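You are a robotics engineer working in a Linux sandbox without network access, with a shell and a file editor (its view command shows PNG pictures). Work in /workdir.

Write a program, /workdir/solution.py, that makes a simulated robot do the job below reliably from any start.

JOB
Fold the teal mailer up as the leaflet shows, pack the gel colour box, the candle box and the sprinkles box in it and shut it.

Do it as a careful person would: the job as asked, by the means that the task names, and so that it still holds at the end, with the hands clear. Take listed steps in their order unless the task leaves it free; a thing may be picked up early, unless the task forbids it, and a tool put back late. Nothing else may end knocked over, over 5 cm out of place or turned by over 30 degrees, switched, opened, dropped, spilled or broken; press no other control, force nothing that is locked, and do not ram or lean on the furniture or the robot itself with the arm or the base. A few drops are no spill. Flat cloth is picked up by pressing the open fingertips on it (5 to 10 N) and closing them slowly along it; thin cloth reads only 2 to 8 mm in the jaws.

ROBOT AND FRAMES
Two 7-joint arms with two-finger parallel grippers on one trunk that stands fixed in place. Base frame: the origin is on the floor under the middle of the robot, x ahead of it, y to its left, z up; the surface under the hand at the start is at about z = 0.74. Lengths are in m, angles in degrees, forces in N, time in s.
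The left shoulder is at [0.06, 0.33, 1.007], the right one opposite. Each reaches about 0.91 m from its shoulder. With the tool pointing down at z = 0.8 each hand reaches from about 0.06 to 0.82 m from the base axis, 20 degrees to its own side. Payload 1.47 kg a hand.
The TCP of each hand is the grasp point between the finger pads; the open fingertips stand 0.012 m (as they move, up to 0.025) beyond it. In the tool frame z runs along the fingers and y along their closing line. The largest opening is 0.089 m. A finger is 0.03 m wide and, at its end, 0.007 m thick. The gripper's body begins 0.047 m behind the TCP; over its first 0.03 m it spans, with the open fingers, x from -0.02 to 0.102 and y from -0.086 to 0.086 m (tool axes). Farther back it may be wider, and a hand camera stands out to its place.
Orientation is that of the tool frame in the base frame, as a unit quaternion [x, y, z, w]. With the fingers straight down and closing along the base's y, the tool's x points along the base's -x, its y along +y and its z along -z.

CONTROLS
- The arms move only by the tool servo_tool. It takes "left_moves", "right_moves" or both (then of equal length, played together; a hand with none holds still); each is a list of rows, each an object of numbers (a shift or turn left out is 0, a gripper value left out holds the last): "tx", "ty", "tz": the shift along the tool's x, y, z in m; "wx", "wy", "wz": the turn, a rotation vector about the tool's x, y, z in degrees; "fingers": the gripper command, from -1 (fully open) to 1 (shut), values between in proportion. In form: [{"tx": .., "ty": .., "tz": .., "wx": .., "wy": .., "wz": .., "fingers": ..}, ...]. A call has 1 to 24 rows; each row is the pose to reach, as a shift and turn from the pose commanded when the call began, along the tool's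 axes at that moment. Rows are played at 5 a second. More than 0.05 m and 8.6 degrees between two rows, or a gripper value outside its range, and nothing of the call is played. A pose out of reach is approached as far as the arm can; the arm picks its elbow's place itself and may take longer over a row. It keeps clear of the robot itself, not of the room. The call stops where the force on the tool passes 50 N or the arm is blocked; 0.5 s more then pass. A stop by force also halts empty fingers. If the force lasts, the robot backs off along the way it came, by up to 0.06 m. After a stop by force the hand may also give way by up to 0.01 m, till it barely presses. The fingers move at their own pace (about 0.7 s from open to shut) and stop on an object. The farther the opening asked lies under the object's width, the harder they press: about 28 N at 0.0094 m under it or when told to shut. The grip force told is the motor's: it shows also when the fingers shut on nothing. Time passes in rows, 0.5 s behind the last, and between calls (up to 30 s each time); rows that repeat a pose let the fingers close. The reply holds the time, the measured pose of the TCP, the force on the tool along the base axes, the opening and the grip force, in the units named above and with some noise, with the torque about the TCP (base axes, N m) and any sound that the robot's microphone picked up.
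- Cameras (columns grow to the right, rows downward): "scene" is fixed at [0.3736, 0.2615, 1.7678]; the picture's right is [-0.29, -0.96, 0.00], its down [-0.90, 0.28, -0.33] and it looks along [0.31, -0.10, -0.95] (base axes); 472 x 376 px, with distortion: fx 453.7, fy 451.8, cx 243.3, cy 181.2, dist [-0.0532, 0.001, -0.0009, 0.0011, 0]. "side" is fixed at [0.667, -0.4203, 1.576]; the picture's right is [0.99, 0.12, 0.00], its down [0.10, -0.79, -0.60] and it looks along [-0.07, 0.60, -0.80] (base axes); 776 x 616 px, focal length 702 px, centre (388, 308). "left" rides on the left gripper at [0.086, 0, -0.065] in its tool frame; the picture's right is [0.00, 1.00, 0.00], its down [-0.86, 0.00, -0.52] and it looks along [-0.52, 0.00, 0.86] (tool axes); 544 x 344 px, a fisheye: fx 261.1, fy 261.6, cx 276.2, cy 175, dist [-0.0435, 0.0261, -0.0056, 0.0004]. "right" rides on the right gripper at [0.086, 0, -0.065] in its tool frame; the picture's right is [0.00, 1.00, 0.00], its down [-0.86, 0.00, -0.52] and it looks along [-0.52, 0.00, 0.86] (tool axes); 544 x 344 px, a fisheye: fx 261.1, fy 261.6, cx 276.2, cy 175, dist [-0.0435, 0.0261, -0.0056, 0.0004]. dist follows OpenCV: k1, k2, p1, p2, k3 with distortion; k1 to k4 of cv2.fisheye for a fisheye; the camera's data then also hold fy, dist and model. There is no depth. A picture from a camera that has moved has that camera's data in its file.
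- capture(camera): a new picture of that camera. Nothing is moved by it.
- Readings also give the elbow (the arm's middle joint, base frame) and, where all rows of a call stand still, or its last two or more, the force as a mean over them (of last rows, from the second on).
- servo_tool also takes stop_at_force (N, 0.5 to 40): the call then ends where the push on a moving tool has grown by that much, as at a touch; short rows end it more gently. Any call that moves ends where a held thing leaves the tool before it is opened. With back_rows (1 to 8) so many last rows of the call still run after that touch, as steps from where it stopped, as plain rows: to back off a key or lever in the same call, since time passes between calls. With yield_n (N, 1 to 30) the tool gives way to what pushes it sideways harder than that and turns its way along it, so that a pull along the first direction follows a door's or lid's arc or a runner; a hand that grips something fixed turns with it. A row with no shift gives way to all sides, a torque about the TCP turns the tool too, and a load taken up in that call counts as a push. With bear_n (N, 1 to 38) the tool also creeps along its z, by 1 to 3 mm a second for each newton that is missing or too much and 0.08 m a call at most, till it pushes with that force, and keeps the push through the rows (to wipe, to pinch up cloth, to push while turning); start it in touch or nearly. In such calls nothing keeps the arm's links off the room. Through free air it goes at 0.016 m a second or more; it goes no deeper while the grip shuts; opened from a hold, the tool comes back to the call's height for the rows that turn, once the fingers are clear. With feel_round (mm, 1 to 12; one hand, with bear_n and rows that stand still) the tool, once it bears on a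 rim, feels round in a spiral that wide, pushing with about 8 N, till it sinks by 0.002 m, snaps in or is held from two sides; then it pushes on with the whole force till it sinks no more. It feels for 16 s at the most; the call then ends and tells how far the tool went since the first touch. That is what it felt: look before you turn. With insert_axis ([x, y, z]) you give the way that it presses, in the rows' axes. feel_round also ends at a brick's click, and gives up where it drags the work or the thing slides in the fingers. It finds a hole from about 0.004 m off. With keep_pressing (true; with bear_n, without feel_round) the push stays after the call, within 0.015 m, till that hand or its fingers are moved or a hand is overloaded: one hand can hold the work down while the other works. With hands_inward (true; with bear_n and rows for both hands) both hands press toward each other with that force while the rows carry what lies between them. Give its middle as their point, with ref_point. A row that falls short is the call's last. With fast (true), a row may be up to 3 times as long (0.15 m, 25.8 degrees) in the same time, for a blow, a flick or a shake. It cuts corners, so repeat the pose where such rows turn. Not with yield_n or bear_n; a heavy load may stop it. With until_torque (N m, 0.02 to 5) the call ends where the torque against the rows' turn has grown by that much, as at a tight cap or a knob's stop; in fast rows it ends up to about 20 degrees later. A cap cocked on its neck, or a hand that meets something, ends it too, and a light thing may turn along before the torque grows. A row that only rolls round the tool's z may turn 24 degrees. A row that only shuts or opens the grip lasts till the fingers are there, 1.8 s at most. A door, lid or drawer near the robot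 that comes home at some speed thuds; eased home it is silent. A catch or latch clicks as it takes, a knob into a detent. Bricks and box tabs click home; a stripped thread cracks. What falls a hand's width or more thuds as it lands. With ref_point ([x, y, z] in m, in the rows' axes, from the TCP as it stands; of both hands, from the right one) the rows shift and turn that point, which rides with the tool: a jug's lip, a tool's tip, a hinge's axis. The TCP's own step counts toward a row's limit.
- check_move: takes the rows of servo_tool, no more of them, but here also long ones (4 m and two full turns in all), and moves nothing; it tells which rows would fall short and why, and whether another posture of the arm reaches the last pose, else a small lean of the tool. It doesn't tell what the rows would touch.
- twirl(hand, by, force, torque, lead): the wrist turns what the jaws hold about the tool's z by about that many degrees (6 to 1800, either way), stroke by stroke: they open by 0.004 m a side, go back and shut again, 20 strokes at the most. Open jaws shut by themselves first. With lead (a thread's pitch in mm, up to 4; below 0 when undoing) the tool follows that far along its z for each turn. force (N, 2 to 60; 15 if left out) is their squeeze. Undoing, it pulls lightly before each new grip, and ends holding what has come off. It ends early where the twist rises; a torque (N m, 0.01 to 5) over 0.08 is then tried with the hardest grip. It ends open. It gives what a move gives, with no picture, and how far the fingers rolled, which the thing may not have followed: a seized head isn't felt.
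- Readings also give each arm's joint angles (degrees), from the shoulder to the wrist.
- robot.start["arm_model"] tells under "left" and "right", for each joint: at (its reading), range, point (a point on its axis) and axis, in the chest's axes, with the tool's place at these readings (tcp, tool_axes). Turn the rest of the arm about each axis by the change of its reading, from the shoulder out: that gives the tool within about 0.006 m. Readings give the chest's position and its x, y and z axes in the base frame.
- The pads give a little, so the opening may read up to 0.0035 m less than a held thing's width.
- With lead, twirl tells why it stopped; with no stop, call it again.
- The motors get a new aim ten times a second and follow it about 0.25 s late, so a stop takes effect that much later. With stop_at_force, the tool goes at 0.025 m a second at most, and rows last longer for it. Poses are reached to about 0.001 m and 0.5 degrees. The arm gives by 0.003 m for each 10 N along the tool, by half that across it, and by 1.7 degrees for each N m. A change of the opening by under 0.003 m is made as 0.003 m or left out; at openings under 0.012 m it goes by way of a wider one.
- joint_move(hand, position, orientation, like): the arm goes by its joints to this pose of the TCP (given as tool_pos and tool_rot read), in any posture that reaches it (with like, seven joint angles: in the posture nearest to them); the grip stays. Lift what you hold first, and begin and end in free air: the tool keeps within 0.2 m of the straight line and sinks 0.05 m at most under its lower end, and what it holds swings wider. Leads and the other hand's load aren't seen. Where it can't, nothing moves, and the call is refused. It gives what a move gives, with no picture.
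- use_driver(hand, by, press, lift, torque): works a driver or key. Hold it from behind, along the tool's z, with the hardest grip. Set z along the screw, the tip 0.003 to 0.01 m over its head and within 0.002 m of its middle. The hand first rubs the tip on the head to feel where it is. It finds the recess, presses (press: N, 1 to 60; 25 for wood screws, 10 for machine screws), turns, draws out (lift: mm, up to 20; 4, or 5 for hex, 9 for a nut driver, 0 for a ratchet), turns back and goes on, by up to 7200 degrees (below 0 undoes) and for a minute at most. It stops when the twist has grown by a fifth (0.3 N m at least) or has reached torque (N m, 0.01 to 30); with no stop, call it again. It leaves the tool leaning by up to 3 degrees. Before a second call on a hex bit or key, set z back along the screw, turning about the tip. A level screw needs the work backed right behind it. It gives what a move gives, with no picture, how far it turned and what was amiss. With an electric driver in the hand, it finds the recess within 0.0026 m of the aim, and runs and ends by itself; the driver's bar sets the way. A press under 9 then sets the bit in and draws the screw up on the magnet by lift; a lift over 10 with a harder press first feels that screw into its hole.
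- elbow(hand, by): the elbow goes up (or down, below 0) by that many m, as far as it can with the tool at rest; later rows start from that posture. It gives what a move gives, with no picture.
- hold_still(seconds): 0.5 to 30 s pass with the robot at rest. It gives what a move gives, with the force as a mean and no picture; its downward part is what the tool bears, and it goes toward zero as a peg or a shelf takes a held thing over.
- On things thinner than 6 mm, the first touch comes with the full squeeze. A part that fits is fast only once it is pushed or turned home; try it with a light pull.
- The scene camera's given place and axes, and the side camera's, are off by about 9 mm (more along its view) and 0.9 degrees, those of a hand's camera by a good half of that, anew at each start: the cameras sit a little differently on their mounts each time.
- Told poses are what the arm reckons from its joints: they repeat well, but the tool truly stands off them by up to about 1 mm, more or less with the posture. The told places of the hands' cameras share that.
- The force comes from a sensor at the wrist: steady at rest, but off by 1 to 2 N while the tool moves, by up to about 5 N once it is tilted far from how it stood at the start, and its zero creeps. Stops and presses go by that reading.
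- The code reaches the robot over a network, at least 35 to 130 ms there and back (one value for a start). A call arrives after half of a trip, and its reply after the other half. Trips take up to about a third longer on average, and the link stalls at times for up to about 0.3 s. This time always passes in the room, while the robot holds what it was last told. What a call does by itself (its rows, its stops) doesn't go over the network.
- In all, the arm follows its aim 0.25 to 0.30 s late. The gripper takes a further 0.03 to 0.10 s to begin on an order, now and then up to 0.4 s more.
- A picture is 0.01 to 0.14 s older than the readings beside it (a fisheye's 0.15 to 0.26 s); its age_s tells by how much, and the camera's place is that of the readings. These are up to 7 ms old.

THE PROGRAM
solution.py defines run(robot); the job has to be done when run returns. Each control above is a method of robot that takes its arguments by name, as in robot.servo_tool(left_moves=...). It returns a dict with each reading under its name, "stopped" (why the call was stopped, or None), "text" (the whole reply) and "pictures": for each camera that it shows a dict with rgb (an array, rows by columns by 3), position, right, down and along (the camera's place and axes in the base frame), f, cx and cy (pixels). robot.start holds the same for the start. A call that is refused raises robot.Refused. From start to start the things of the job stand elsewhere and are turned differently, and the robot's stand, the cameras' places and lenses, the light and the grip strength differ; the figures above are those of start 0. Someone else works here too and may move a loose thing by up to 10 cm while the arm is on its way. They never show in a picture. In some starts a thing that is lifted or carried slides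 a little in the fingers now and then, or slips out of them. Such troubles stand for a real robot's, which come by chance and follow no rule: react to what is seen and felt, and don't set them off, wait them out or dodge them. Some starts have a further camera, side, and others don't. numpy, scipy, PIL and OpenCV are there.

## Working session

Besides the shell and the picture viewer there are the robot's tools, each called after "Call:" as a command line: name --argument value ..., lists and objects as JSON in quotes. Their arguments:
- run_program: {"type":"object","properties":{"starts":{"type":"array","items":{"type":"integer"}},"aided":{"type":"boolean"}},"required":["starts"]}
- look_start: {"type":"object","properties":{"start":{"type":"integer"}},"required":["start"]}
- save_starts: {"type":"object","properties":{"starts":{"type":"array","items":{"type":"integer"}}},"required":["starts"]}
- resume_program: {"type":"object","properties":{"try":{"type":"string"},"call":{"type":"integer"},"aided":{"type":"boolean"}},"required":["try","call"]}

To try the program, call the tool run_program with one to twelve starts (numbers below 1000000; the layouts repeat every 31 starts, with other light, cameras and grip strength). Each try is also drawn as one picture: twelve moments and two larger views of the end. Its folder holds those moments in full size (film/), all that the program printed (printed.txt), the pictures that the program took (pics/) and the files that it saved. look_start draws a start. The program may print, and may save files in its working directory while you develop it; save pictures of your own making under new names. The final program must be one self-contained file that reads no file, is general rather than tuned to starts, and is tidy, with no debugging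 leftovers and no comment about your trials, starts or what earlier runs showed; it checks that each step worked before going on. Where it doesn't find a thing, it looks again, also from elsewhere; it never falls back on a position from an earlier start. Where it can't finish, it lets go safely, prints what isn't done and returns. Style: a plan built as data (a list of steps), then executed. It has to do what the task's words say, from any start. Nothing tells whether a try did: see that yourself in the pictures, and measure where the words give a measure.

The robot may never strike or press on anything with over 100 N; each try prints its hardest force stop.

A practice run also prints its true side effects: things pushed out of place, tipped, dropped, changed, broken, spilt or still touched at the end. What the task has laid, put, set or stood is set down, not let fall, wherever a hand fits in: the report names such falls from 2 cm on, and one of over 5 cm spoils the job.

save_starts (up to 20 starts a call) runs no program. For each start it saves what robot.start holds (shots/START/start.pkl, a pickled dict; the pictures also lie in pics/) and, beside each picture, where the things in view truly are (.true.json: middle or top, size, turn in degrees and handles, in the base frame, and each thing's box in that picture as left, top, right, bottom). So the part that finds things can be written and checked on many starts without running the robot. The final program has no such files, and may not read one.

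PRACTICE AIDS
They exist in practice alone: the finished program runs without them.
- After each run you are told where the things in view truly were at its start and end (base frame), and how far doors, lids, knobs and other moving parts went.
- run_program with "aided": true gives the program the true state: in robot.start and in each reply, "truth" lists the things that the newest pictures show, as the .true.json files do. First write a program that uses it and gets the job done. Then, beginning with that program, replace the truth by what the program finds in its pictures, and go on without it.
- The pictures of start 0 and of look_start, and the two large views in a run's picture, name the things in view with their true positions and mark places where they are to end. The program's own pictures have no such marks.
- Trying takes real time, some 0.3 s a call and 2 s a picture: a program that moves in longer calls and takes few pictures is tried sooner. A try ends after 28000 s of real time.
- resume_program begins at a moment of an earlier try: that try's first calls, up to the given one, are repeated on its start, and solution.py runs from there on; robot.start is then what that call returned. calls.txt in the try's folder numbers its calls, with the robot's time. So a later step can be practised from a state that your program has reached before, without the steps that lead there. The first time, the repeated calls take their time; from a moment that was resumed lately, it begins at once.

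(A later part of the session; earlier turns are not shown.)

Call:
run_program --starts '[1037,1038,1039,1040,1041,1042,1043,1044,1045,1046,1047,1048]' --aided false

```text
start 1037: the program ran to its end; ended at 672 s after 419 calls; force stops 0; side effects: none; picture: runs/071_start1037/film.png
truly, at the start (base frame, m): teal mailer middle [0.506, 0.13, 0.741], turned -87.0 degrees; gel colour box middle [0.45, -0.386, 0.757], turned 148.0 degrees; teal mailer inside top [0.51, 0.13, 0.743], turned -87.0 degrees; candle box middle [0.552, -0.233, 0.757], turned 149.0 degrees; sprinkles box middle [0.501, -0.31, 0.758], turned 142.0 degrees; teal mailer front wall middle [0.406, 0.124, 0.741], turned to 0.0 degrees (shut 90.0, open 0.0); teal mailer back wall middle [0.607, 0.136, 0.741], turned to -0.0 degrees (shut 90.0, open 0.0); teal mailer left outer wall middle [0.498, 0.272, 0.741], turned to 0.0 degrees (shut 90.0, open 0.0); teal mailer right outer wall middle [0.515, -0.012, 0.741], turned to 0.0 degrees (shut 90.0, open 0.0); teal mailer left front ear middle [0.399, 0.259, 0.741], turned to -0.0 degrees (shut 90.0, open 0.0); teal mailer right front ear middle [0.415, -0.011, 0.741], turned to -0.0 degrees (shut 90.0, open 0.0); teal mailer left wall top middle [0.495, 0.31, 0.741], turned to 0.0 degrees (shut 90.0, open 0.0); teal mailer left back ear middle [0.597, 0.271, 0.741], turned to 0.0 degrees (shut 90.0, open 0.0); teal mailer right wall top middle [0.517, -0.049, 0.741], turned to 0.0 degrees (shut 90.0, open 0.0); teal mailer right back ear middle [0.613, 0.001, 0.741], turned to 0.0 degrees (shut 90.0, open 0.0); teal mailer left inner wall middle [0.493, 0.346, 0.741], turned to 0.0 degrees (shut 90.0, open 0.0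)
truly, at the end (base frame, m): teal mailer middle [0.485, 0.132, 0.741], turned -91.0 degrees; gel colour box middle [0.486, 0.19, 0.752], turned 180.0 degrees; teal mailer inside top [0.489, 0.132, 0.743], turned -91.0 degrees; candle box middle [0.486, 0.068, 0.752], turned -179.0 degrees; sprinkles box middle [0.483, 0.128, 0.753], turned 179.0 degrees; teal mailer left wall top middle [0.487, 0.237, 0.81], turned to 83.5 degrees (shut 90.0, open 0.0); teal mailer left outer wall middle [0.487, 0.241, 0.776], turned to 89.6 degrees (shut 90.0, open 0.0); teal mailer left inner wall middle [0.487, 0.234, 0.777], turned to 95.9 degrees (shut 90.0, open 0.0); teal mailer left lid wing middle [0.487, 0.23, 0.782], turned to 89.2 degrees (shut 90.0, open 0.0); teal mailer left back ear middle [0.523, 0.237, 0.774], turned to 89.6 degrees (shut 90.0, open 0.0); teal mailer left front ear middle [0.45, 0.238, 0.775], turned to 89.6 degrees (shut 90.0, open 0.0); teal mailer lid middle [0.486, 0.132, 0.807], turned to 90.9 degrees (shut 90.0, open 0.0); teal mailer back wall middle [0.551, 0.131, 0.776], turned to 91.1 degrees (shut 90.0, open 0.0); teal mailer tuck flap middle [0.421, 0.133, 0.774], turned to 88.8 degrees (shut 90.0, open 0.0); teal mailer front wall middle [0.418, 0.133, 0.775], turned to 89.2 degrees (shut 90.0, open 0.0); teal mailer right wall top middle [0.483, 0.027, 0.81], turned to 85.1 degrees (shut 90.0, open 0.0)
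truly, parts that move: teal mailer front wall turns from 90 (shut) to 0 (open) degrees: 0 at the start, 0 to 134.4 on the way, 89.2 at the end; teal mailer back wall turns from 90 (shut) to 0 (open) degrees: -0 at the start, -1.6 to 128.1 on the way, 91.1 at the end; teal mailer left outer wall turns from 90 (shut) to 0 (open) degrees: 0 at the start, 0 to 90.5 on the way, 89.6 at the end; teal mailer right outer wall turns from 90 (shut) to 0 (open) degrees: 0 at the start, -0.5 to 90.5 on the way, 89.6 at the end; teal mailer left front ear turns from 90 (shut) to 0 (open) degrees: -0 at the start, -0.5 to 155.8 on the way, 89.6 at the end; teal mailer right front ear turns from 90 (shut) to 0 (open) degrees: -0 at the start, -0.5 to 158.4 on the way, 89.6 at the end; teal mailer left wall top turns from 90 (shut) to 0 (open) degrees: 0 at the start, -1.1 to 85.3 on the way, 83.5 at the end; teal mailer left back ear turns from 90 (shut) to 0 (open) degrees: 0 at the start, 0 to 159.4 on the way, 89.6 at the end
The mailer is folded, packed and shut.

start 1038: the program ran to its end; ended at 709 s after 442 calls; force stops 0; side effects: none; picture: runs/071_start1038/film.png
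truly, at the start (base frame, m): teal mailer middle [0.56, 0.254, 0.741], turned -84.0 degrees; gel colour box middle [0.509, -0.162, 0.757], turned 85.0 degrees; teal mailer inside top [0.564, 0.254, 0.743], turned -84.0 degrees; candle box middle [0.691, -0.184, 0.757], turned 86.0 degrees; sprinkles box middle [0.6, -0.173, 0.758], turned 79.0 degrees; teal mailer front wall middle [0.46, 0.244, 0.741], turned to 0.0 degrees (shut 90.0, open 0.0); teal mailer right front ear middle [0.475, 0.109, 0.741], turned to -0.0 degrees (shut 90.0, open 0.0); black slate board middle [0.6, -0.173, 0.744], turned 83.0 degrees; teal mailer left front ear middle [0.447, 0.378, 0.741], turned to -0.0 degrees (shut 90.0, open 0.0); teal mailer right outer wall middle [0.575, 0.112, 0.741], turned to 0.0 degrees (shut 90.0, open 0.0); teal mailer left outer wall middle [0.545, 0.396, 0.741], turned to 0.0 degrees (shut 90.0, open 0.0); teal mailer right wall top middle [0.578, 0.075, 0.741], turned to 0.0 degrees (shut 90.0, open 0.0); teal mailer back wall middle [0.66, 0.264, 0.741], turned to -0.0 degrees (shut 90.0, open 0.0); teal mailer left wall top middle [0.541, 0.433, 0.741], turned to 0.0 degrees (shut 90.0, open 0.0); teal mailer right inner wall middle [0.582, 0.038, 0.741], turned to 0.0 degrees (shut 90.0, open 0.0); teal mailer right back ear middle [0.673, 0.13, 0.741], turned to 0.0 degrees (shut 90.0, open 0.0)
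truly, at the end (base frame, m): teal mailer middle [0.532, 0.213, 0.741], turned -103.0 degrees; gel colour box middle [0.509, -0.162, 0.757], turned 85.0 degrees; teal mailer inside top [0.536, 0.212, 0.743], turned -103.0 degrees; candle box middle [0.691, -0.184, 0.757], turned 86.0 degrees; sprinkles box middle [0.6, -0.173, 0.758], turned 79.0 degrees; teal mailer right lid wing middle [0.56, 0.098, 0.878], turned to 70.8 degrees (shut 90.0, open 0.0); teal mailer left lid wing middle [0.634, 0.315, 0.875], turned to -0.0 degrees (shut 90.0, open 0.0); teal mailer left inner wall middle [0.579, 0.422, 0.754], turned to 16.0 degrees (shut 90.0, open 0.0); teal mailer right wall top middle [0.509, 0.11, 0.809], turned to 93.8 degrees (shut 90.0, open 0.0); teal mailer left wall top middle [0.572, 0.388, 0.742], turned to 5.5 degrees (shut 90.0, open 0.0); teal mailer right outer wall middle [0.508, 0.107, 0.776], turned to 89.6 degrees (shut 90.0, open 0.0); teal mailer right inner wall middle [0.509, 0.114, 0.776], turned to 85.6 degrees (shut 90.0, open 0.0); teal mailer right back ear middle [0.545, 0.102, 0.775], turned to 89.6 degrees (shut 90.0, open 0.0); teal mailer left front ear middle [0.52, 0.324, 0.774], turned to 88.4 degrees (shut 90.0, open 0.0); teal mailer left outer wall middle [0.563, 0.352, 0.741], turned to -0.0 degrees (shut 90.0, open 0.0); teal mailer left back ear middle [0.592, 0.307, 0.775], turned to 90.2 degrees (shut 90.0, open 0.0)
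truly, parts that move: teal mailer front wall turns from 90 (shut) to 0 (open) degrees: 0 at the start, 0 to 134.2 on the way, 90.9 at the end; teal mailer right front ear turns from 90 (shut) to 0 (open) degrees: -0 at the start, -0.3 to 157.4 on the way, 89.6 at the end; teal mailer left front ear turns from 90 (shut) to 0 (open) degrees: -0 at the start, -0.3 to 155.3 on the way, 88.4 at the end; teal mailer right outer wall turns from 90 (shut) to 0 (open) degrees: 0 at the start, -0.3 to 90.4 on the way, 89.6 at the end; teal mailer left outer wall turns from 90 (shut) to 0 (open) degrees: 0 at the start, 0 to 11.2 on the way, -0 at the end; teal mailer right wall top turns from 90 (shut) to 0 (open) degrees: 0 at the start, 0 to 94.1 on the way, 93.8 at the end; teal mailer back wall turns from 90 (shut) to 0 (open) degrees: -0 at the start, -1.7 to 116.3 on the way, 88.3 at the end; teal mailer left wall top turns from 90 (shut) to 0 (open) degrees: 0 at the start, 0 to 22.1 on the way, 5.5 at the end
Could not raise the front wall: the mailer does not stay in place
Could not lock the right side wall: a pose is out of reach
Could not lock the right side wall: the tabs did not click
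Could not lock the right side wall: the tabs did not click
Not done: lock the right side wall; lock the left side wall; set the tray in place; pack the gel colour box; pack the candle box; pack the sprinkles box; make room for the lid's wings; fold the flap and the right wing; fold the left wing; shut the lid

start 1039: the program ran to its end; ended at 659 s after 422 calls; force stops 0; side effects: none; picture: runs/071_start1039/film.png
truly, at the start (base frame, m): teal mailer middle [0.564, 0.217, 0.741], turned -91.0 degrees; gel colour box middle [0.631, -0.132, 0.757], turned -65.0 degrees; teal mailer inside top [0.568, 0.217, 0.743], turned -91.0 degrees; candle box middle [0.463, -0.205, 0.757], turned -64.0 degrees; sprinkles box middle [0.547, -0.169, 0.758], turned -71.0 degrees; black slate board middle [0.547, -0.169, 0.744], turned -67.0 degrees; teal mailer front wall middle [0.464, 0.219, 0.741], turned to 0.0 degrees (shut 90.0, open 0.0); teal mailer right inner wall middle [0.561, 0.0, 0.741], turned to 0.0 degrees (shut 90.0, open 0.0); teal mailer right front ear middle [0.463, 0.084, 0.741], turned to -0.0 degrees (shut 90.0, open 0.0); teal mailer right wall top middle [0.561, 0.037, 0.741], turned to 0.0 degrees (shut 90.0, open 0.0); teal mailer left front ear middle [0.467, 0.353, 0.741], turned to -0.0 degrees (shut 90.0, open 0.0); teal mailer right outer wall middle [0.562, 0.074, 0.741], turned to 0.0 degrees (shut 90.0, open 0.0); teal mailer left outer wall middle [0.567, 0.359, 0.741], turned to 0.0 degrees (shut 90.0, open 0.0); teal mailer left wall top middle [0.567, 0.397, 0.741], turned to 0.0 degrees (shut 90.0, open 0.0); teal mailer back wall middle [0.665, 0.215, 0.741], turned to -0.0 degrees (shut 90.0, open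 0.0); teal mailer right back ear middle [0.661, 0.08, 0.741], turned to 0.0 degrees (shut 90.0, open 0.0)
truly, at the end (base frame, m): teal mailer middle [0.482, 0.141, 0.741], turned -90.0 degrees; gel colour box middle [0.48, 0.201, 0.752], turned -1.0 degrees; teal mailer inside top [0.486, 0.141, 0.743], turned -90.0 degrees; candle box middle [0.482, 0.077, 0.752], turned 0.0 degrees; sprinkles box middle [0.48, 0.139, 0.753], turned -1.0 degrees; teal mailer left wall top middle [0.483, 0.246, 0.81], turned to 88.7 degrees (shut 90.0, open 0.0); teal mailer left outer wall middle [0.483, 0.25, 0.776], turned to 89.6 degrees (shut 90.0, open 0.0); teal mailer left inner wall middle [0.483, 0.243, 0.776], turned to 90.7 degrees (shut 90.0, open 0.0); teal mailer left lid wing middle [0.483, 0.238, 0.782], turned to 89.4 degrees (shut 90.0, open 0.0); teal mailer left back ear middle [0.518, 0.246, 0.774], turned to 89.6 degrees (shut 90.0, open 0.0); teal mailer left front ear middle [0.446, 0.247, 0.775], turned to 89.6 degrees (shut 90.0, open 0.0); teal mailer lid middle [0.482, 0.141, 0.807], turned to 90.7 degrees (shut 90.0, open 0.0); teal mailer back wall middle [0.548, 0.141, 0.776], turned to 91.1 degrees (shut 90.0, open 0.0); teal mailer tuck flap middle [0.418, 0.142, 0.775], turned to 88.9 degrees (shut 90.0, open 0.0); teal mailer front wall middle [0.415, 0.142, 0.775], turned to 89.2 degrees (shut 90.0, open 0.0); black slate board middle [0.547, -0.169, 0.744], turned -67.0 degrees
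truly, parts that move: teal mailer front wall turns from 90 (shut) to 0 (open) degrees: 0 at the start, 0 to 135 on the way, 89.2 at the end; teal mailer right inner wall turns from 90 (shut) to 0 (open) degrees: 0 at the start, 0 to 129.8 on the way, 93.2 at the end; teal mailer right front ear turns from 90 (shut) to 0 (open) degrees: -0 at the start, -1.2 to 160.4 on the way, 89.6 at the end; teal mailer right wall top turns from 90 (shut) to 0 (open) degrees: 0 at the start, 0 to 90.6 on the way, 86.2 at the end; teal mailer left front ear turns from 90 (shut) to 0 (open) degrees: -0 at the start, -1.2 to 156.8 on the way, 89.6 at the end; teal mailer right outer wall turns from 90 (shut) to 0 (open) degrees: 0 at the start, -0.4 to 90.4 on the way, 89.6 at the end; teal mailer left outer wall turns from 90 (shut) to 0 (open) degrees: 0 at the start, 0 to 90.4 on the way, 89.6 at the end; teal mailer left wall top turns from 90 (shut) to 0 (open) degrees: 0 at the start, -0.1 to 90.4 on the way, 88.7 at the end
The mailer is folded, packed and shut.

start 1040: the program ran to its end; ended at 698 s after 422 calls; force stops 0; side effects: none; picture: runs/071_start1040/film.png
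truly, at the start (base frame, m): teal mailer middle [0.484, 0.205, 0.741], turned -61.0 degrees; gel colour box middle [0.526, -0.273, 0.757], turned -125.0 degrees; teal mailer inside top [0.487, 0.207, 0.743], turned -61.0 degrees; candle box middle [0.38, -0.161, 0.757], turned -124.0 degrees; sprinkles box middle [0.453, -0.217, 0.758], turned -131.0 degrees; black slate board middle [0.453, -0.217, 0.744], turned -127.0 degrees; teal mailer front wall middle [0.396, 0.156, 0.741], turned to 0.0 degrees (shut 90.0, open 0.0); teal mailer left front ear middle [0.331, 0.274, 0.741], turned to -0.0 degrees (shut 90.0, open 0.0); teal mailer left outer wall middle [0.414, 0.329, 0.741], turned to 0.0 degrees (shut 90.0, open 0.0); teal mailer left wall top middle [0.396, 0.362, 0.741], turned to 0.0 degrees (shut 90.0, open 0.0); teal mailer back wall middle [0.572, 0.254, 0.741], turned to -0.0 degrees (shut 90.0, open 0.0); teal mailer right front ear middle [0.463, 0.039, 0.741], turned to -0.0 degrees (shut 90.0, open 0.0); teal mailer left back ear middle [0.505, 0.371, 0.741], turned to 0.0 degrees (shut 90.0, open 0.0); teal mailer left inner wall middle [0.378, 0.394, 0.741], turned to 0.0 degrees (shut 90.0, open 0.0); teal mailer right outer wall middle [0.553, 0.08, 0.741], turned to 0.0 degrees (shut 90.0, open 0.0); teal mailer right wall top middle [0.571, 0.048, 0.741], turned to 0.0 degrees (shut 90.0, open 0.0)
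truly, at the end (base frame, m): teal mailer middle [0.48, 0.129, 0.741], turned -90.0 degrees; gel colour box middle [0.481, 0.186, 0.752], turned 0.0 degrees; teal mailer inside top [0.484, 0.129, 0.743], turned -90.0 degrees; candle box middle [0.485, 0.064, 0.752], turned 0.0 degrees; sprinkles box middle [0.483, 0.125, 0.753], turned 1.0 degrees; teal mailer left wall top middle [0.48, 0.235, 0.81], turned to 86.5 degrees (shut 90.0, open 0.0); teal mailer left outer wall middle [0.48, 0.238, 0.776], turned to 89.6 degrees (shut 90.0, open 0.0); teal mailer left inner wall middle [0.48, 0.231, 0.776], turned to 92.9 degrees (shut 90.0, open 0.0); teal mailer left back ear middle [0.516, 0.235, 0.774], turned to 89.6 degrees (shut 90.0, open 0.0); teal mailer left lid wing middle [0.48, 0.226, 0.782], turned to 91.3 degrees (shut 90.0, open 0.0); teal mailer left front ear middle [0.443, 0.235, 0.775], turned to 89.6 degrees (shut 90.0, open 0.0); teal mailer lid middle [0.481, 0.129, 0.807], turned to 90.7 degrees (shut 90.0, open 0.0); black slate board middle [0.453, -0.217, 0.744], turned -127.0 degrees; teal mailer back wall middle [0.546, 0.129, 0.776], turned to 91.1 degrees (shut 90.0, open 0.0); teal mailer tuck flap middle [0.416, 0.129, 0.775], turned to 88.9 degrees (shut 90.0, open 0.0); teal mailer front wall middle [0.413, 0.129, 0.775], turned to 89.2 degrees (shut 90.0, open 0.0)
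truly, parts that move: teal mailer front wall turns from 90 (shut) to 0 (open) degrees: 0 at the start, 0 to 134.2 on the way, 89.2 at the end; teal mailer left front ear turns from 90 (shut) to 0 (open) degrees: -0 at the start, -0.2 to 155.8 on the way, 89.6 at the end; teal mailer left outer wall turns from 90 (shut) to 0 (open) degrees: 0 at the start, 0 to 90.4 on the way, 89.6 at the end; teal mailer left wall top turns from 90 (shut) to 0 (open) degrees: 0 at the start, -3.2 to 88.3 on the way, 86.5 at the end; teal mailer back wall turns from 90 (shut) to 0 (open) degrees: -0 at the start, -1.5 to 124 on the way, 91.1 at the end; teal mailer right front ear turns from 90 (shut) to 0 (open) degrees: -0 at the start, -0.2 to 156.7 on the way, 89.6 at the end; teal mailer left back ear turns from 90 (shut) to 0 (open) degrees: 0 at the start, 0 to 159.3 on the way, 89.6 at the end; teal mailer left inner wall turns from 90 (shut) to 0 (open) degrees: 0 at the start, 0 to 135.3 on the way, 92.9 at the end
The mailer is folded, packed and shut.

start 1041: the program ran to its end; ended at 704 s after 424 calls; force stops 0; side effects: none; picture: runs/071_start1041/film.png
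truly, at the start (base frame, m): teal mailer middle [0.449, 0.196, 0.741], turned -127.0 degrees; gel colour box middle [0.325, -0.154, 0.757], turned 88.0 degrees; teal mailer inside top [0.452, 0.194, 0.743], turned -127.0 degrees; candle box middle [0.509, -0.166, 0.757], turned 89.0 degrees; sprinkles box middle [0.417, -0.16, 0.758], turned 82.0 degrees; black slate board middle [0.417, -0.16, 0.744], turned 86.0 degrees; teal mailer front wall middle [0.369, 0.257, 0.741], turned to 0.0 degrees (shut 90.0, open 0.0); teal mailer right lid wing middle [0.535, -0.023, 0.741], turned to 0.0 degrees (shut 90.0, open 0.0); teal mailer right back ear middle [0.446, 0.029, 0.741], turned to 0.0 degrees (shut 90.0, open 0.0); teal mailer back wall middle [0.529, 0.135, 0.741], turned to -0.0 degrees (shut 90.0, open 0.0); teal mailer right outer wall middle [0.363, 0.083, 0.741], turned to 0.0 degrees (shut 90.0, open 0.0); teal mailer right front ear middle [0.288, 0.149, 0.741], turned to -0.0 degrees (shut 90.0, open 0.0); teal mailer right wall top middle [0.34, 0.053, 0.741], turned to 0.0 degrees (shut 90.0, open 0.0); teal mailer left outer wall middle [0.535, 0.31, 0.741], turned to 0.0 degrees (shut 90.0, open 0.0); teal mailer right inner wall middle [0.318, 0.024, 0.741], turned to 0.0 degrees (shut 90.0, open 0.0); teal mailer left front ear middle [0.452, 0.364, 0.741], turned to -0.0 degrees (shut 90.0, open 0.0)
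truly, at the end (base frame, m): teal mailer middle [0.48, 0.13, 0.741], turned -90.0 degrees; gel colour box middle [0.484, 0.189, 0.752], turned -180.0 degrees; teal mailer inside top [0.484, 0.13, 0.743], turned -90.0 degrees; candle box middle [0.482, 0.067, 0.752], turned 180.0 degrees; sprinkles box middle [0.481, 0.127, 0.753], turned 179.0 degrees; teal mailer left wall top middle [0.48, 0.235, 0.81], turned to 82.8 degrees (shut 90.0, open 0.0); teal mailer left outer wall middle [0.48, 0.238, 0.776], turned to 89.6 degrees (shut 90.0, open 0.0); teal mailer left inner wall middle [0.48, 0.231, 0.777], turned to 96.6 degrees (shut 90.0, open 0.0); teal mailer left lid wing middle [0.48, 0.227, 0.782], turned to 89.1 degrees (shut 90.0, open 0.0); teal mailer left back ear middle [0.516, 0.235, 0.774], turned to 89.6 degrees (shut 90.0, open 0.0); teal mailer left front ear middle [0.443, 0.235, 0.775], turned to 89.6 degrees (shut 90.0, open 0.0); teal mailer lid middle [0.48, 0.13, 0.807], turned to 90.8 degrees (shut 90.0, open 0.0); black slate board middle [0.417, -0.16, 0.744], turned 86.0 degrees; teal mailer back wall middle [0.546, 0.129, 0.776], turned to 91.1 degrees (shut 90.0, open 0.0); teal mailer tuck flap middle [0.416, 0.13, 0.775], turned to 88.9 degrees (shut 90.0, open 0.0); teal mailer front wall middle [0.413, 0.13, 0.775], turned to 89.2 degrees (shut 90.0, open 0.0)
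truly, parts that move: teal mailer front wall turns from 90 (shut) to 0 (open) degrees: 0 at the start, 0 to 136.1 on the way, 89.2 at the end; teal mailer right lid wing turns from 90 (shut) to 0 (open) degrees: 0 at the start, -1.5 to 160 on the way, 94.9 at the end; teal mailer right back ear turns from 90 (shut) to 0 (open) degrees: 0 at the start, 0 to 158.6 on the way, 89.6 at the end; teal mailer back wall turns from 90 (shut) to 0 (open) degrees: -0 at the start, -1.6 to 126.2 on the way, 91.1 at the end; teal mailer right outer wall turns from 90 (shut) to 0 (open) degrees: 0 at the start, -0.5 to 90.5 on the way, 89.6 at the end; teal mailer right front ear turns from 90 (shut) to 0 (open) degrees: -0 at the start, -3.2 to 159.1 on the way, 89.6 at the end; teal mailer right wall top turns from 90 (shut) to 0 (open) degrees: 0 at the start, 0 to 88.5 on the way, 83.8 at the end; teal mailer left outer wall turns from 90 (shut) to 0 (open) degrees: 0 at the start, 0 to 90.4 on the way, 89.6 at the end
The mailer is folded, packed and shut.

start 1042: the program ran to its end; ended at 84 s after 57 calls; force stops 0; side effects: none; picture: runs/071_start1042/film.png
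truly, at the start (base frame, m): teal mailer middle [0.575, 0.068, 0.741], turned 22.0 degrees; gel colour box middle [0.417, -0.253, 0.757], turned 79.0 degrees; teal mailer inside top [0.573, 0.072, 0.743], turned 22.0 degrees; candle box middle [0.597, -0.293, 0.757], turned 80.0 degrees; sprinkles box middle [0.507, -0.273, 0.758], turned 73.0 degrees; black slate board middle [0.507, -0.273, 0.744], turned 77.0 degrees; teal mailer left wall top middle [0.407, 0.002, 0.741], turned to 0.0 degrees (shut 90.0, open 0.0); teal mailer left outer wall middle [0.442, 0.016, 0.741], turned to 0.0 degrees (shut 90.0, open 0.0); teal mailer left inner wall middle [0.373, -0.012, 0.741], turned to 0.0 degrees (shut 90.0, open 0.0); teal mailer left back ear middle [0.412, 0.111, 0.741], turned to 0.0 degrees (shut 90.0, open 0.0); teal mailer left front ear middle [0.486, -0.074, 0.741], turned to -0.0 degrees (shut 90.0, open 0.0); teal mailer left lid wing middle [0.387, 0.209, 0.741], turned to 0.0 degrees (shut 90.0, open 0.0); teal mailer back wall middle [0.537, 0.162, 0.741], turned to -0.0 degrees (shut 90.0, open 0.0); teal mailer lid middle [0.501, 0.253, 0.741], turned to 0.0 degrees (shut 90.0, open 0.0); teal mailer front wall middle [0.611, -0.025, 0.741], turned to 0.0 degrees (shut 90.0, open 0.0)
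truly, at the end (base frame, m): teal mailer middle [0.575, 0.068, 0.741], turned 22.0 degrees; gel colour box middle [0.417, -0.253, 0.757], turned 79.0 degrees; teal mailer inside top [0.573, 0.072, 0.743], turned 22.0 degrees; candle box middle [0.597, -0.293, 0.757], turned 80.0 degrees; sprinkles box middle [0.507, -0.273, 0.758], turned 73.0 degrees; teal mailer left front ear middle [0.486, -0.074, 0.741], turned to -0.0 degrees (shut 90.0, open 0.0); teal mailer left wall top middle [0.407, 0.002, 0.741], turned to 0.0 degrees (shut 90.0, open 0.0); teal mailer left inner wall middle [0.373, -0.012, 0.741], turned to 0.0 degrees (shut 90.0, open 0.0); teal mailer tuck flap middle [0.466, 0.342, 0.741], turned to -0.0 degrees (shut 90.0, open 0.0); teal mailer left outer wall middle [0.442, 0.016, 0.741], turned to 0.0 degrees (shut 90.0, open 0.0); black slate board middle [0.507, -0.273, 0.744], turned 77.0 degrees; teal mailer front wall middle [0.611, -0.025, 0.741], turned to 0.0 degrees (shut 90.0, open 0.0); teal mailer lid middle [0.501, 0.253, 0.741], turned to 0.0 degrees (shut 90.0, open 0.0); teal mailer left lid wing middle [0.387, 0.209, 0.741], turned to 0.0 degrees (shut 90.0, open 0.0); teal mailer left back ear middle [0.412, 0.111, 0.741], turned to 0.0 degrees (shut 90.0, open 0.0); teal mailer right lid wing middle [0.615, 0.3, 0.741], turned to 0.0 degrees (shut 90.0, open 0.0)
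truly, parts that move: teal mailer left wall top turns from 90 (shut) to 0 (open) degrees: 0 at the start, 0 to 0 on the way, 0 at the end; teal mailer left outer wall turns from 90 (shut) to 0 (open) degrees: 0 at the start, 0 to 0 on the way, 0 at the end; teal mailer left inner wall turns from 90 (shut) to 0 (open) degrees: 0 at the start, 0 to 0 on the way, 0 at the end; teal mailer left back ear turns from 90 (shut) to 0 (open) degrees: 0 at the start, 0 to 0 on the way, 0 at the end; teal mailer left front ear turns from 90 (shut) to 0 (open) degrees: -0 at the start, -0 to -0 on the way, -0 at the end; teal mailer left lid wing turns from 90 (shut) to 0 (open) degrees: 0 at the start, 0 to 0 on the way, 0 at the end; teal mailer back wall turns from 90 (shut) to 0 (open) degrees: -0 at the start, -0 to -0 on the way, -0 at the end; teal mailer lid turns from 90 (shut) to 0 (open) degrees: 0 at the start, 0 to 0 on the way, 0 at the end
Could not find the mailer: the right camera does not show the table
Could not find the mailer: the right camera does not show the table
Could not find the mailer: the right camera does not show the table
Not done: find the mailer; raise the back wall; raise the front wall; fold the left ears in; fold the right ears in; lock the right side wall; lock the left side wall; set the tray in place; pack the gel colour box; pack the candle box; pack the sprinkles box; make room for the lid's wings; fold the flap and the right wing; fold the left wing; shut the lid

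start 1043: the program ran to its end; ended at 684 s after 444 calls; force stops 0; side effects: none; picture: runs/071_start1043/film.png
truly, at the start (base frame, m): teal mailer middle [0.454, 0.237, 0.741], turned -102.0 degrees; gel colour box middle [0.438, -0.258, 0.757], turned 173.0 degrees; teal mailer inside top [0.458, 0.236, 0.743], turned -102.0 degrees; candle box middle [0.468, -0.077, 0.757], turned 174.0 degrees; sprinkles box middle [0.453, -0.167, 0.758], turned 167.0 degrees; black slate board middle [0.453, -0.167, 0.744], turned 171.0 degrees; teal mailer right outer wall middle [0.424, 0.098, 0.741], turned to 0.0 degrees (shut 90.0, open 0.0); teal mailer front wall middle [0.356, 0.259, 0.741], turned to 0.0 degrees (shut 90.0, open 0.0); teal mailer right front ear middle [0.329, 0.126, 0.741], turned to -0.0 degrees (shut 90.0, open 0.0); teal mailer right wall top middle [0.416, 0.062, 0.741], turned to 0.0 degrees (shut 90.0, open 0.0); teal mailer back wall middle [0.553, 0.216, 0.741], turned to -0.0 degrees (shut 90.0, open 0.0); teal mailer right back ear middle [0.522, 0.084, 0.741], turned to 0.0 degrees (shut 90.0, open 0.0); teal mailer right inner wall middle [0.408, 0.026, 0.741], turned to 0.0 degrees (shut 90.0, open 0.0); teal mailer left outer wall middle [0.484, 0.377, 0.741], turned to 0.0 degrees (shut 90.0, open 0.0); teal mailer left front ear middle [0.386, 0.39, 0.741], turned to -0.0 degrees (shut 90.0, open 0.0); teal mailer left back ear middle [0.58, 0.348, 0.741], turned to 0.0 degrees (shut 90.0, open 0.0)
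truly, at the end (base frame, m): teal mailer middle [0.475, 0.133, 0.741], turned -90.0 degrees; gel colour box middle [0.471, 0.196, 0.752], turned 180.0 degrees; teal mailer inside top [0.479, 0.133, 0.743], turned -90.0 degrees; candle box middle [0.475, 0.074, 0.752], turned -178.0 degrees; sprinkles box middle [0.474, 0.132, 0.753], turned 180.0 degrees; teal mailer left wall top middle [0.476, 0.239, 0.81], turned to 87.4 degrees (shut 90.0, open 0.0); teal mailer left outer wall middle [0.476, 0.242, 0.776], turned to 89.6 degrees (shut 90.0, open 0.0); teal mailer left inner wall middle [0.476, 0.235, 0.776], turned to 92.0 degrees (shut 90.0, open 0.0); teal mailer left lid wing middle [0.476, 0.231, 0.782], turned to 89.1 degrees (shut 90.0, open 0.0); teal mailer left back ear middle [0.511, 0.238, 0.774], turned to 89.6 degrees (shut 90.0, open 0.0); teal mailer left front ear middle [0.439, 0.239, 0.775], turned to 89.6 degrees (shut 90.0, open 0.0); teal mailer lid middle [0.476, 0.133, 0.807], turned to 90.8 degrees (shut 90.0, open 0.0); black slate board middle [0.453, -0.167, 0.744], turned 171.0 degrees; teal mailer back wall middle [0.541, 0.133, 0.776], turned to 91.1 degrees (shut 90.0, open 0.0); teal mailer tuck flap middle [0.411, 0.134, 0.774], turned to 88.8 degrees (shut 90.0, open 0.0); teal mailer front wall middle [0.408, 0.134, 0.775], turned to 89.2 degrees (shut 90.0, open 0.0)
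truly, parts that move: teal mailer right outer wall turns from 90 (shut) to 0 (open) degrees: 0 at the start, -0.4 to 90.4 on the way, 89.6 at the end; teal mailer front wall turns from 90 (shut) to 0 (open) degrees: 0 at the start, 0 to 135.4 on the way, 89.2 at the end; teal mailer right front ear turns from 90 (shut) to 0 (open) degrees: -0 at the start, -2 to 158.2 on the way, 89.6 at the end; teal mailer right wall top turns from 90 (shut) to 0 (open) degrees: 0 at the start, 0 to 88.9 on the way, 83.4 at the end; teal mailer back wall turns from 90 (shut) to 0 (open) degrees: -0 at the start, -1.6 to 123.9 on the way, 91.1 at the end; teal mailer right back ear turns from 90 (shut) to 0 (open) degrees: 0 at the start, 0 to 160.1 on the way, 89.6 at the end; teal mailer right inner wall turns from 90 (shut) to 0 (open) degrees: 0 at the start, 0 to 133.8 on the way, 96 at the end; teal mailer left outer wall turns from 90 (shut) to 0 (open) degrees: 0 at the start, 0 to 90.4 on the way, 89.6 at the end
The mailer is folded, packed and shut.

start 1044: the program ran to its end; ended at 671 s after 418 calls; force stops 0; side effects: none; picture: runs/071_start1044/film.png
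truly, at the start (base frame, m): teal mailer middle [0.453, 0.101, 0.741], turned -77.0 degrees; gel colour box middle [0.377, -0.244, 0.757], turned 85.0 degrees; teal mailer inside top [0.457, 0.102, 0.743], turned -77.0 degrees; candle box middle [0.559, -0.267, 0.757], turned 86.0 degrees; sprinkles box middle [0.468, -0.255, 0.758], turned 79.0 degrees; teal mailer left outer wall middle [0.421, 0.24, 0.741], turned to 0.0 degrees (shut 90.0, open 0.0); teal mailer front wall middle [0.356, 0.078, 0.741], turned to 0.0 degrees (shut 90.0, open 0.0); teal mailer back wall middle [0.551, 0.124, 0.741], turned to -0.0 degrees (shut 90.0, open 0.0); teal mailer left front ear middle [0.326, 0.21, 0.741], turned to -0.0 degrees (shut 90.0, open 0.0); teal mailer left wall top middle [0.412, 0.276, 0.741], turned to 0.0 degrees (shut 90.0, open 0.0); teal mailer left back ear middle [0.519, 0.255, 0.741], turned to 0.0 degrees (shut 90.0, open 0.0); teal mailer left inner wall middle [0.404, 0.312, 0.741], turned to 0.0 degrees (shut 90.0, open 0.0); black slate board middle [0.468, -0.255, 0.744], turned 83.0 degrees; teal mailer right outer wall middle [0.486, -0.037, 0.741], turned to 0.0 degrees (shut 90.0, open 0.0); teal mailer right front ear middle [0.387, -0.053, 0.741], turned to -0.0 degrees (shut 90.0, open 0.0); teal mailer lid middle [0.648, 0.147, 0.741], turned to 0.0 degrees (shut 90.0, open 0.0)
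truly, at the end (base frame, m): teal mailer middle [0.484, 0.131, 0.741], turned -91.0 degrees; gel colour box middle [0.484, 0.19, 0.752], turned 180.0 degrees; teal mailer inside top [0.488, 0.131, 0.743], turned -91.0 degrees; candle box middle [0.484, 0.068, 0.752], turned 179.0 degrees; sprinkles box middle [0.479, 0.129, 0.753], turned 179.0 degrees; teal mailer left wall top middle [0.486, 0.237, 0.81], turned to 88.2 degrees (shut 90.0, open 0.0); teal mailer left outer wall middle [0.486, 0.24, 0.776], turned to 89.6 degrees (shut 90.0, open 0.0); teal mailer left inner wall middle [0.486, 0.233, 0.776], turned to 91.2 degrees (shut 90.0, open 0.0); teal mailer left lid wing middle [0.486, 0.229, 0.782], turned to 89.1 degrees (shut 90.0, open 0.0); teal mailer left back ear middle [0.521, 0.236, 0.774], turned to 89.6 degrees (shut 90.0, open 0.0); teal mailer left front ear middle [0.449, 0.237, 0.775], turned to 89.6 degrees (shut 90.0, open 0.0); teal mailer lid middle [0.485, 0.131, 0.807], turned to 90.8 degrees (shut 90.0, open 0.0); teal mailer back wall middle [0.55, 0.131, 0.776], turned to 91.1 degrees (shut 90.0, open 0.0); teal mailer tuck flap middle [0.421, 0.132, 0.774], turned to 88.8 degrees (shut 90.0, open 0.0); teal mailer front wall middle [0.418, 0.132, 0.775], turned to 89.2 degrees (shut 90.0, open 0.0); teal mailer right wall top middle [0.483, 0.026, 0.81], turned to 88.0 degrees (shut 90.0, open 0.0)
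truly, parts that move: teal mailer left outer wall turns from 90 (shut) to 0 (open) degrees: 0 at the start, 0 to 90.4 on the way, 89.6 at the end; teal mailer front wall turns from 90 (shut) to 0 (open) degrees: 0 at the start, 0 to 134.9 on the way, 89.2 at the end; teal mailer back wall turns from 90 (shut) to 0 (open) degrees: -0 at the start, -1.6 to 126.1 on the way, 91.1 at the end; teal mailer left front ear turns from 90 (shut) to 0 (open) degrees: -0 at the start, -1.4 to 155.6 on the way, 89.6 at the end; teal mailer left wall top turns from 90 (shut) to 0 (open) degrees: 0 at the start, -2.1 to 89.9 on the way, 88.2 at the end; teal mailer left back ear turns from 90 (shut) to 0 (open) degrees: 0 at the start, 0 to 159.7 on the way, 89.6 at the end; teal mailer left inner wall turns from 90 (shut) to 0 (open) degrees: 0 at the start, 0 to 133.4 on the way, 91.2 at the end; teal mailer right outer wall turns from 90 (shut) to 0 (open) degrees: 0 at the start, -0.5 to 90.4 on the way, 89.6 at the end
The mailer is folded, packed and shut.

start 1045: the program ran to its end; ended at 699 s after 426 calls; force stops 0; side effects: none; picture: runs/071_start1045/film.png
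truly, at the start (base frame, m): teal mailer middle [0.437, 0.149, 0.741], turned -92.0 degrees; gel colour box middle [0.548, -0.22, 0.757], turned -88.0 degrees; teal mailer inside top [0.441, 0.149, 0.743], turned -92.0 degrees; candle box middle [0.364, -0.219, 0.757], turned -87.0 degrees; sprinkles box middle [0.456, -0.219, 0.758], turned -94.0 degrees; teal mailer back wall middle [0.538, 0.145, 0.741], turned to -0.0 degrees (shut 90.0, open 0.0); teal mailer right outer wall middle [0.432, 0.006, 0.741], turned to 0.0 degrees (shut 90.0, open 0.0); teal mailer right back ear middle [0.531, 0.01, 0.741], turned to 0.0 degrees (shut 90.0, open 0.0); teal mailer front wall middle [0.337, 0.153, 0.741], turned to 0.0 degrees (shut 90.0, open 0.0); teal mailer right wall top middle [0.431, -0.031, 0.741], turned to 0.0 degrees (shut 90.0, open 0.0); teal mailer right front ear middle [0.333, 0.018, 0.741], turned to -0.0 degrees (shut 90.0, open 0.0); teal mailer right inner wall middle [0.429, -0.068, 0.741], turned to 0.0 degrees (shut 90.0, open 0.0); black slate board middle [0.456, -0.219, 0.744], turned -90.0 degrees; teal mailer left outer wall middle [0.443, 0.291, 0.741], turned to 0.0 degrees (shut 90.0, open 0.0); teal mailer lid middle [0.637, 0.141, 0.741], turned to 0.0 degrees (shut 90.0, open 0.0); teal mailer left back ear middle [0.542, 0.28, 0.741], turned to 0.0 degrees (shut 90.0, open 0.0)
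truly, at the end (base frame, m): teal mailer middle [0.477, 0.132, 0.741], turned -90.0 degrees; gel colour box middle [0.478, 0.194, 0.752], turned 0.0 degrees; teal mailer inside top [0.481, 0.132, 0.743], turned -90.0 degrees; candle box middle [0.477, 0.069, 0.752], turned -2.0 degrees; sprinkles box middle [0.477, 0.131, 0.753], turned -1.0 degrees; teal mailer left wall top middle [0.477, 0.237, 0.81], turned to 89.3 degrees (shut 90.0, open 0.0); teal mailer left outer wall middle [0.477, 0.241, 0.776], turned to 89.6 degrees (shut 90.0, open 0.0); teal mailer left inner wall middle [0.477, 0.233, 0.776], turned to 90.1 degrees (shut 90.0, open 0.0); teal mailer left lid wing middle [0.477, 0.229, 0.782], turned to 90.4 degrees (shut 90.0, open 0.0); teal mailer left back ear middle [0.513, 0.237, 0.774], turned to 89.6 degrees (shut 90.0, open 0.0); teal mailer left front ear middle [0.44, 0.237, 0.775], turned to 89.6 degrees (shut 90.0, open 0.0); teal mailer lid middle [0.477, 0.132, 0.807], turned to 90.7 degrees (shut 90.0, open 0.0); black slate board middle [0.456, -0.219, 0.744], turned -90.0 degrees; teal mailer back wall middle [0.542, 0.132, 0.776], turned to 91.1 degrees (shut 90.0, open 0.0); teal mailer tuck flap middle [0.413, 0.132, 0.775], turned to 88.9 degrees (shut 90.0, open 0.0); teal mailer front wall middle [0.41, 0.133, 0.775], turned to 89.2 degrees (shut 90.0, open 0.0)
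truly, parts that move: teal mailer back wall turns from 90 (shut) to 0 (open) degrees: -0 at the start, -1.5 to 127.9 on the way, 91.1 at the end; teal mailer right outer wall turns from 90 (shut) to 0 (open) degrees: 0 at the start, -0.3 to 90.5 on the way, 89.6 at the end; teal mailer right back ear turns from 90 (shut) to 0 (open) degrees: 0 at the start, 0 to 158.8 on the way, 89.6 at the end; teal mailer front wall turns from 90 (shut) to 0 (open) degrees: 0 at the start, 0 to 135 on the way, 89.2 at the end; teal mailer right wall top turns from 90 (shut) to 0 (open) degrees: 0 at the start, 0 to 88.6 on the way, 84.9 at the end; teal mailer right front ear turns from 90 (shut) to 0 (open) degrees: -0 at the start, -1.5 to 160.5 on the way, 89.6 at the end; teal mailer right inner wall turns from 90 (shut) to 0 (open) degrees: 0 at the start, 0 to 133.6 on the way, 94.5 at the end; teal mailer left outer wall turns from 90 (shut) to 0 (open) degrees: 0 at the start, 0 to 90.4 on the way, 89.6 at the end
The mailer is folded, packed and shut.

start 1046: the program ran to its end; ended at 677 s after 431 calls; force stops 0; side effects: none; picture: runs/071_start1046/film.png
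truly, at the start (base frame, m): teal mailer middle [0.495, 0.11, 0.741], turned -112.0 degrees; gel colour box middle [0.424, -0.288, 0.757], turned 75.0 degrees; teal mailer inside top [0.498, 0.109, 0.743], turned -112.0 degrees; candle box middle [0.601, -0.34, 0.757], turned 76.0 degrees; sprinkles box middle [0.512, -0.314, 0.758], turned 69.0 degrees; teal mailer front wall middle [0.402, 0.149, 0.741], turned to 0.0 degrees (shut 90.0, open 0.0); teal mailer right outer wall middle [0.44, -0.021, 0.741], turned to 0.0 degrees (shut 90.0, open 0.0); teal mailer right front ear middle [0.351, 0.024, 0.741], turned to -0.0 degrees (shut 90.0, open 0.0); teal mailer back wall middle [0.588, 0.072, 0.741], turned to -0.0 degrees (shut 90.0, open 0.0); teal mailer right wall top middle [0.426, -0.056, 0.741], turned to 0.0 degrees (shut 90.0, open 0.0); teal mailer right back ear middle [0.535, -0.052, 0.741], turned to 0.0 degrees (shut 90.0, open 0.0); teal mailer right inner wall middle [0.412, -0.09, 0.741], turned to 0.0 degrees (shut 90.0, open 0.0); teal mailer left outer wall middle [0.549, 0.242, 0.741], turned to 0.0 degrees (shut 90.0, open 0.0); black slate board middle [0.512, -0.314, 0.744], turned 73.0 degrees; teal mailer left front ear middle [0.455, 0.273, 0.741], turned to -0.0 degrees (shut 90.0, open 0.0); teal mailer left back ear middle [0.638, 0.197, 0.741], turned to 0.0 degrees (shut 90.0, open 0.0)
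truly, at the end (base frame, m): teal mailer middle [0.479, 0.128, 0.741], turned -91.0 degrees; teal mailer inside top [0.483, 0.128, 0.743], turned -91.0 degrees; candle box middle [0.479, 0.069, 0.752], turned 177.0 degrees; sprinkles box middle [0.48, 0.125, 0.753], turned 179.0 degrees; teal mailer left wall top middle [0.481, 0.233, 0.81], turned to 87.8 degrees (shut 90.0, open 0.0); teal mailer left outer wall middle [0.481, 0.237, 0.776], turned to 89.6 degrees (shut 90.0, open 0.0); teal mailer left inner wall middle [0.481, 0.23, 0.776], turned to 91.6 degrees (shut 90.0, open 0.0); teal mailer left lid wing middle [0.481, 0.226, 0.782], turned to 89.1 degrees (shut 90.0, open 0.0); teal mailer left back ear middle [0.517, 0.233, 0.774], turned to 89.6 degrees (shut 90.0, open 0.0); teal mailer left front ear middle [0.444, 0.234, 0.775], turned to 89.6 degrees (shut 90.0, open 0.0); teal mailer lid middle [0.48, 0.128, 0.807], turned to 90.8 degrees (shut 90.0, open 0.0); teal mailer back wall middle [0.545, 0.127, 0.776], turned to 91.1 degrees (shut 90.0, open 0.0); teal mailer tuck flap middle [0.415, 0.129, 0.775], turned to 88.9 degrees (shut 90.0, open 0.0); teal mailer front wall middle [0.412, 0.129, 0.775], turned to 89.2 degrees (shut 90.0, open 0.0); teal mailer right wall top middle [0.478, 0.023, 0.81], turned to 83.9 degrees (shut 90.0, open 0.0); teal mailer right outer wall middle [0.478, 0.02, 0.776], turned to 89.6 degrees (shut 90.0, open 0.0)
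truly, parts that move: teal mailer front wall turns from 90 (shut) to 0 (open) degrees: 0 at the start, 0 to 135.1 on the way, 89.2 at the end; teal mailer right outer wall turns from 90 (shut) to 0 (open) degrees: 0 at the start, -0.3 to 90.5 on the way, 89.6 at the end; teal mailer right front ear turns from 90 (shut) to 0 (open) degrees: -0 at the start, -1.7 to 159.5 on the way, 89.6 at the end; teal mailer back wall turns from 90 (shut) to 0 (open) degrees: -0 at the start, -1.6 to 128.5 on the way, 91.1 at the end; teal mailer right wall top turns from 90 (shut) to 0 (open) degrees: 0 at the start, 0 to 88.3 on the way, 83.9 at the end; teal mailer right back ear turns from 90 (shut) to 0 (open) degrees: 0 at the start, 0 to 159.5 on the way, 89.6 at the end; teal mailer right inner wall turns from 90 (shut) to 0 (open) degrees: 0 at the start, 0 to 135.4 on the way, 95.4 at the end; teal mailer left outer wall turns from 90 (shut) to 0 (open) degrees: 0 at the start, 0 to 90.4 on the way, 89.6 at the end
The mailer is folded, packed and shut.

start 1047: the program ran to its end; ended at 827 s after 507 calls; force stops 1, the hardest at 50 N; side effects: none; picture: runs/071_start1047/film.png
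truly, at the start (base frame, m): teal mailer middle [0.544, 0.224, 0.741], turned -63.0 degrees; gel colour box middle [0.64, -0.171, 0.757], turned -105.0 degrees; teal mailer inside top [0.548, 0.226, 0.743], turned -63.0 degrees; candle box middle [0.464, -0.117, 0.757], turned -104.0 degrees; sprinkles box middle [0.552, -0.144, 0.758], turned -111.0 degrees; black slate board middle [0.552, -0.144, 0.744], turned -107.0 degrees; teal mailer front wall middle [0.454, 0.179, 0.741], turned to 0.0 degrees (shut 90.0, open 0.0); teal mailer left front ear middle [0.395, 0.3, 0.741], turned to -0.0 degrees (shut 90.0, open 0.0); teal mailer right front ear middle [0.516, 0.059, 0.741], turned to -0.0 degrees (shut 90.0, open 0.0); teal mailer left outer wall middle [0.48, 0.351, 0.741], turned to 0.0 degrees (shut 90.0, open 0.0); teal mailer left wall top middle [0.463, 0.385, 0.741], turned to 0.0 degrees (shut 90.0, open 0.0); teal mailer right inner wall middle [0.641, 0.03, 0.741], turned to 0.0 degrees (shut 90.0, open 0.0); teal mailer right wall top middle [0.625, 0.063, 0.741], turned to 0.0 degrees (shut 90.0, open 0.0); teal mailer left inner wall middle [0.447, 0.417, 0.741], turned to 0.0 degrees (shut 90.0, open 0.0); teal mailer right outer wall middle [0.608, 0.097, 0.741], turned to 0.0 degrees (shut 90.0, open 0.0); teal mailer back wall middle [0.634, 0.269, 0.741], turned to -0.0 degrees (shut 90.0, open 0.0)
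truly, at the end (base frame, m): teal mailer middle [0.48, 0.131, 0.741], turned -91.0 degrees; gel colour box middle [0.485, 0.191, 0.752], turned -1.0 degrees; teal mailer inside top [0.484, 0.131, 0.743], turned -91.0 degrees; candle box middle [0.476, 0.068, 0.752], turned -1.0 degrees; sprinkles box middle [0.478, 0.129, 0.753], turned -1.0 degrees; teal mailer left wall top middle [0.482, 0.237, 0.81], turned to 88.1 degrees (shut 90.0, open 0.0); teal mailer left outer wall middle [0.482, 0.24, 0.776], turned to 89.6 degrees (shut 90.0, open 0.0); teal mailer left inner wall middle [0.482, 0.233, 0.776], turned to 91.3 degrees (shut 90.0, open 0.0); teal mailer left lid wing middle [0.482, 0.228, 0.782], turned to 89.8 degrees (shut 90.0, open 0.0); teal mailer left back ear middle [0.518, 0.236, 0.774], turned to 89.6 degrees (shut 90.0, open 0.0); teal mailer left front ear middle [0.445, 0.237, 0.775], turned to 89.6 degrees (shut 90.0, open 0.0); teal mailer lid middle [0.48, 0.131, 0.807], turned to 90.7 degrees (shut 90.0, open 0.0); teal mailer back wall middle [0.546, 0.13, 0.776], turned to 91.1 degrees (shut 90.0, open 0.0); teal mailer tuck flap middle [0.416, 0.132, 0.775], turned to 88.9 degrees (shut 90.0, open 0.0); teal mailer front wall middle [0.413, 0.132, 0.775], turned to 89.2 degrees (shut 90.0, open 0.0); black slate board middle [0.552, -0.144, 0.744], turned -107.0 degrees
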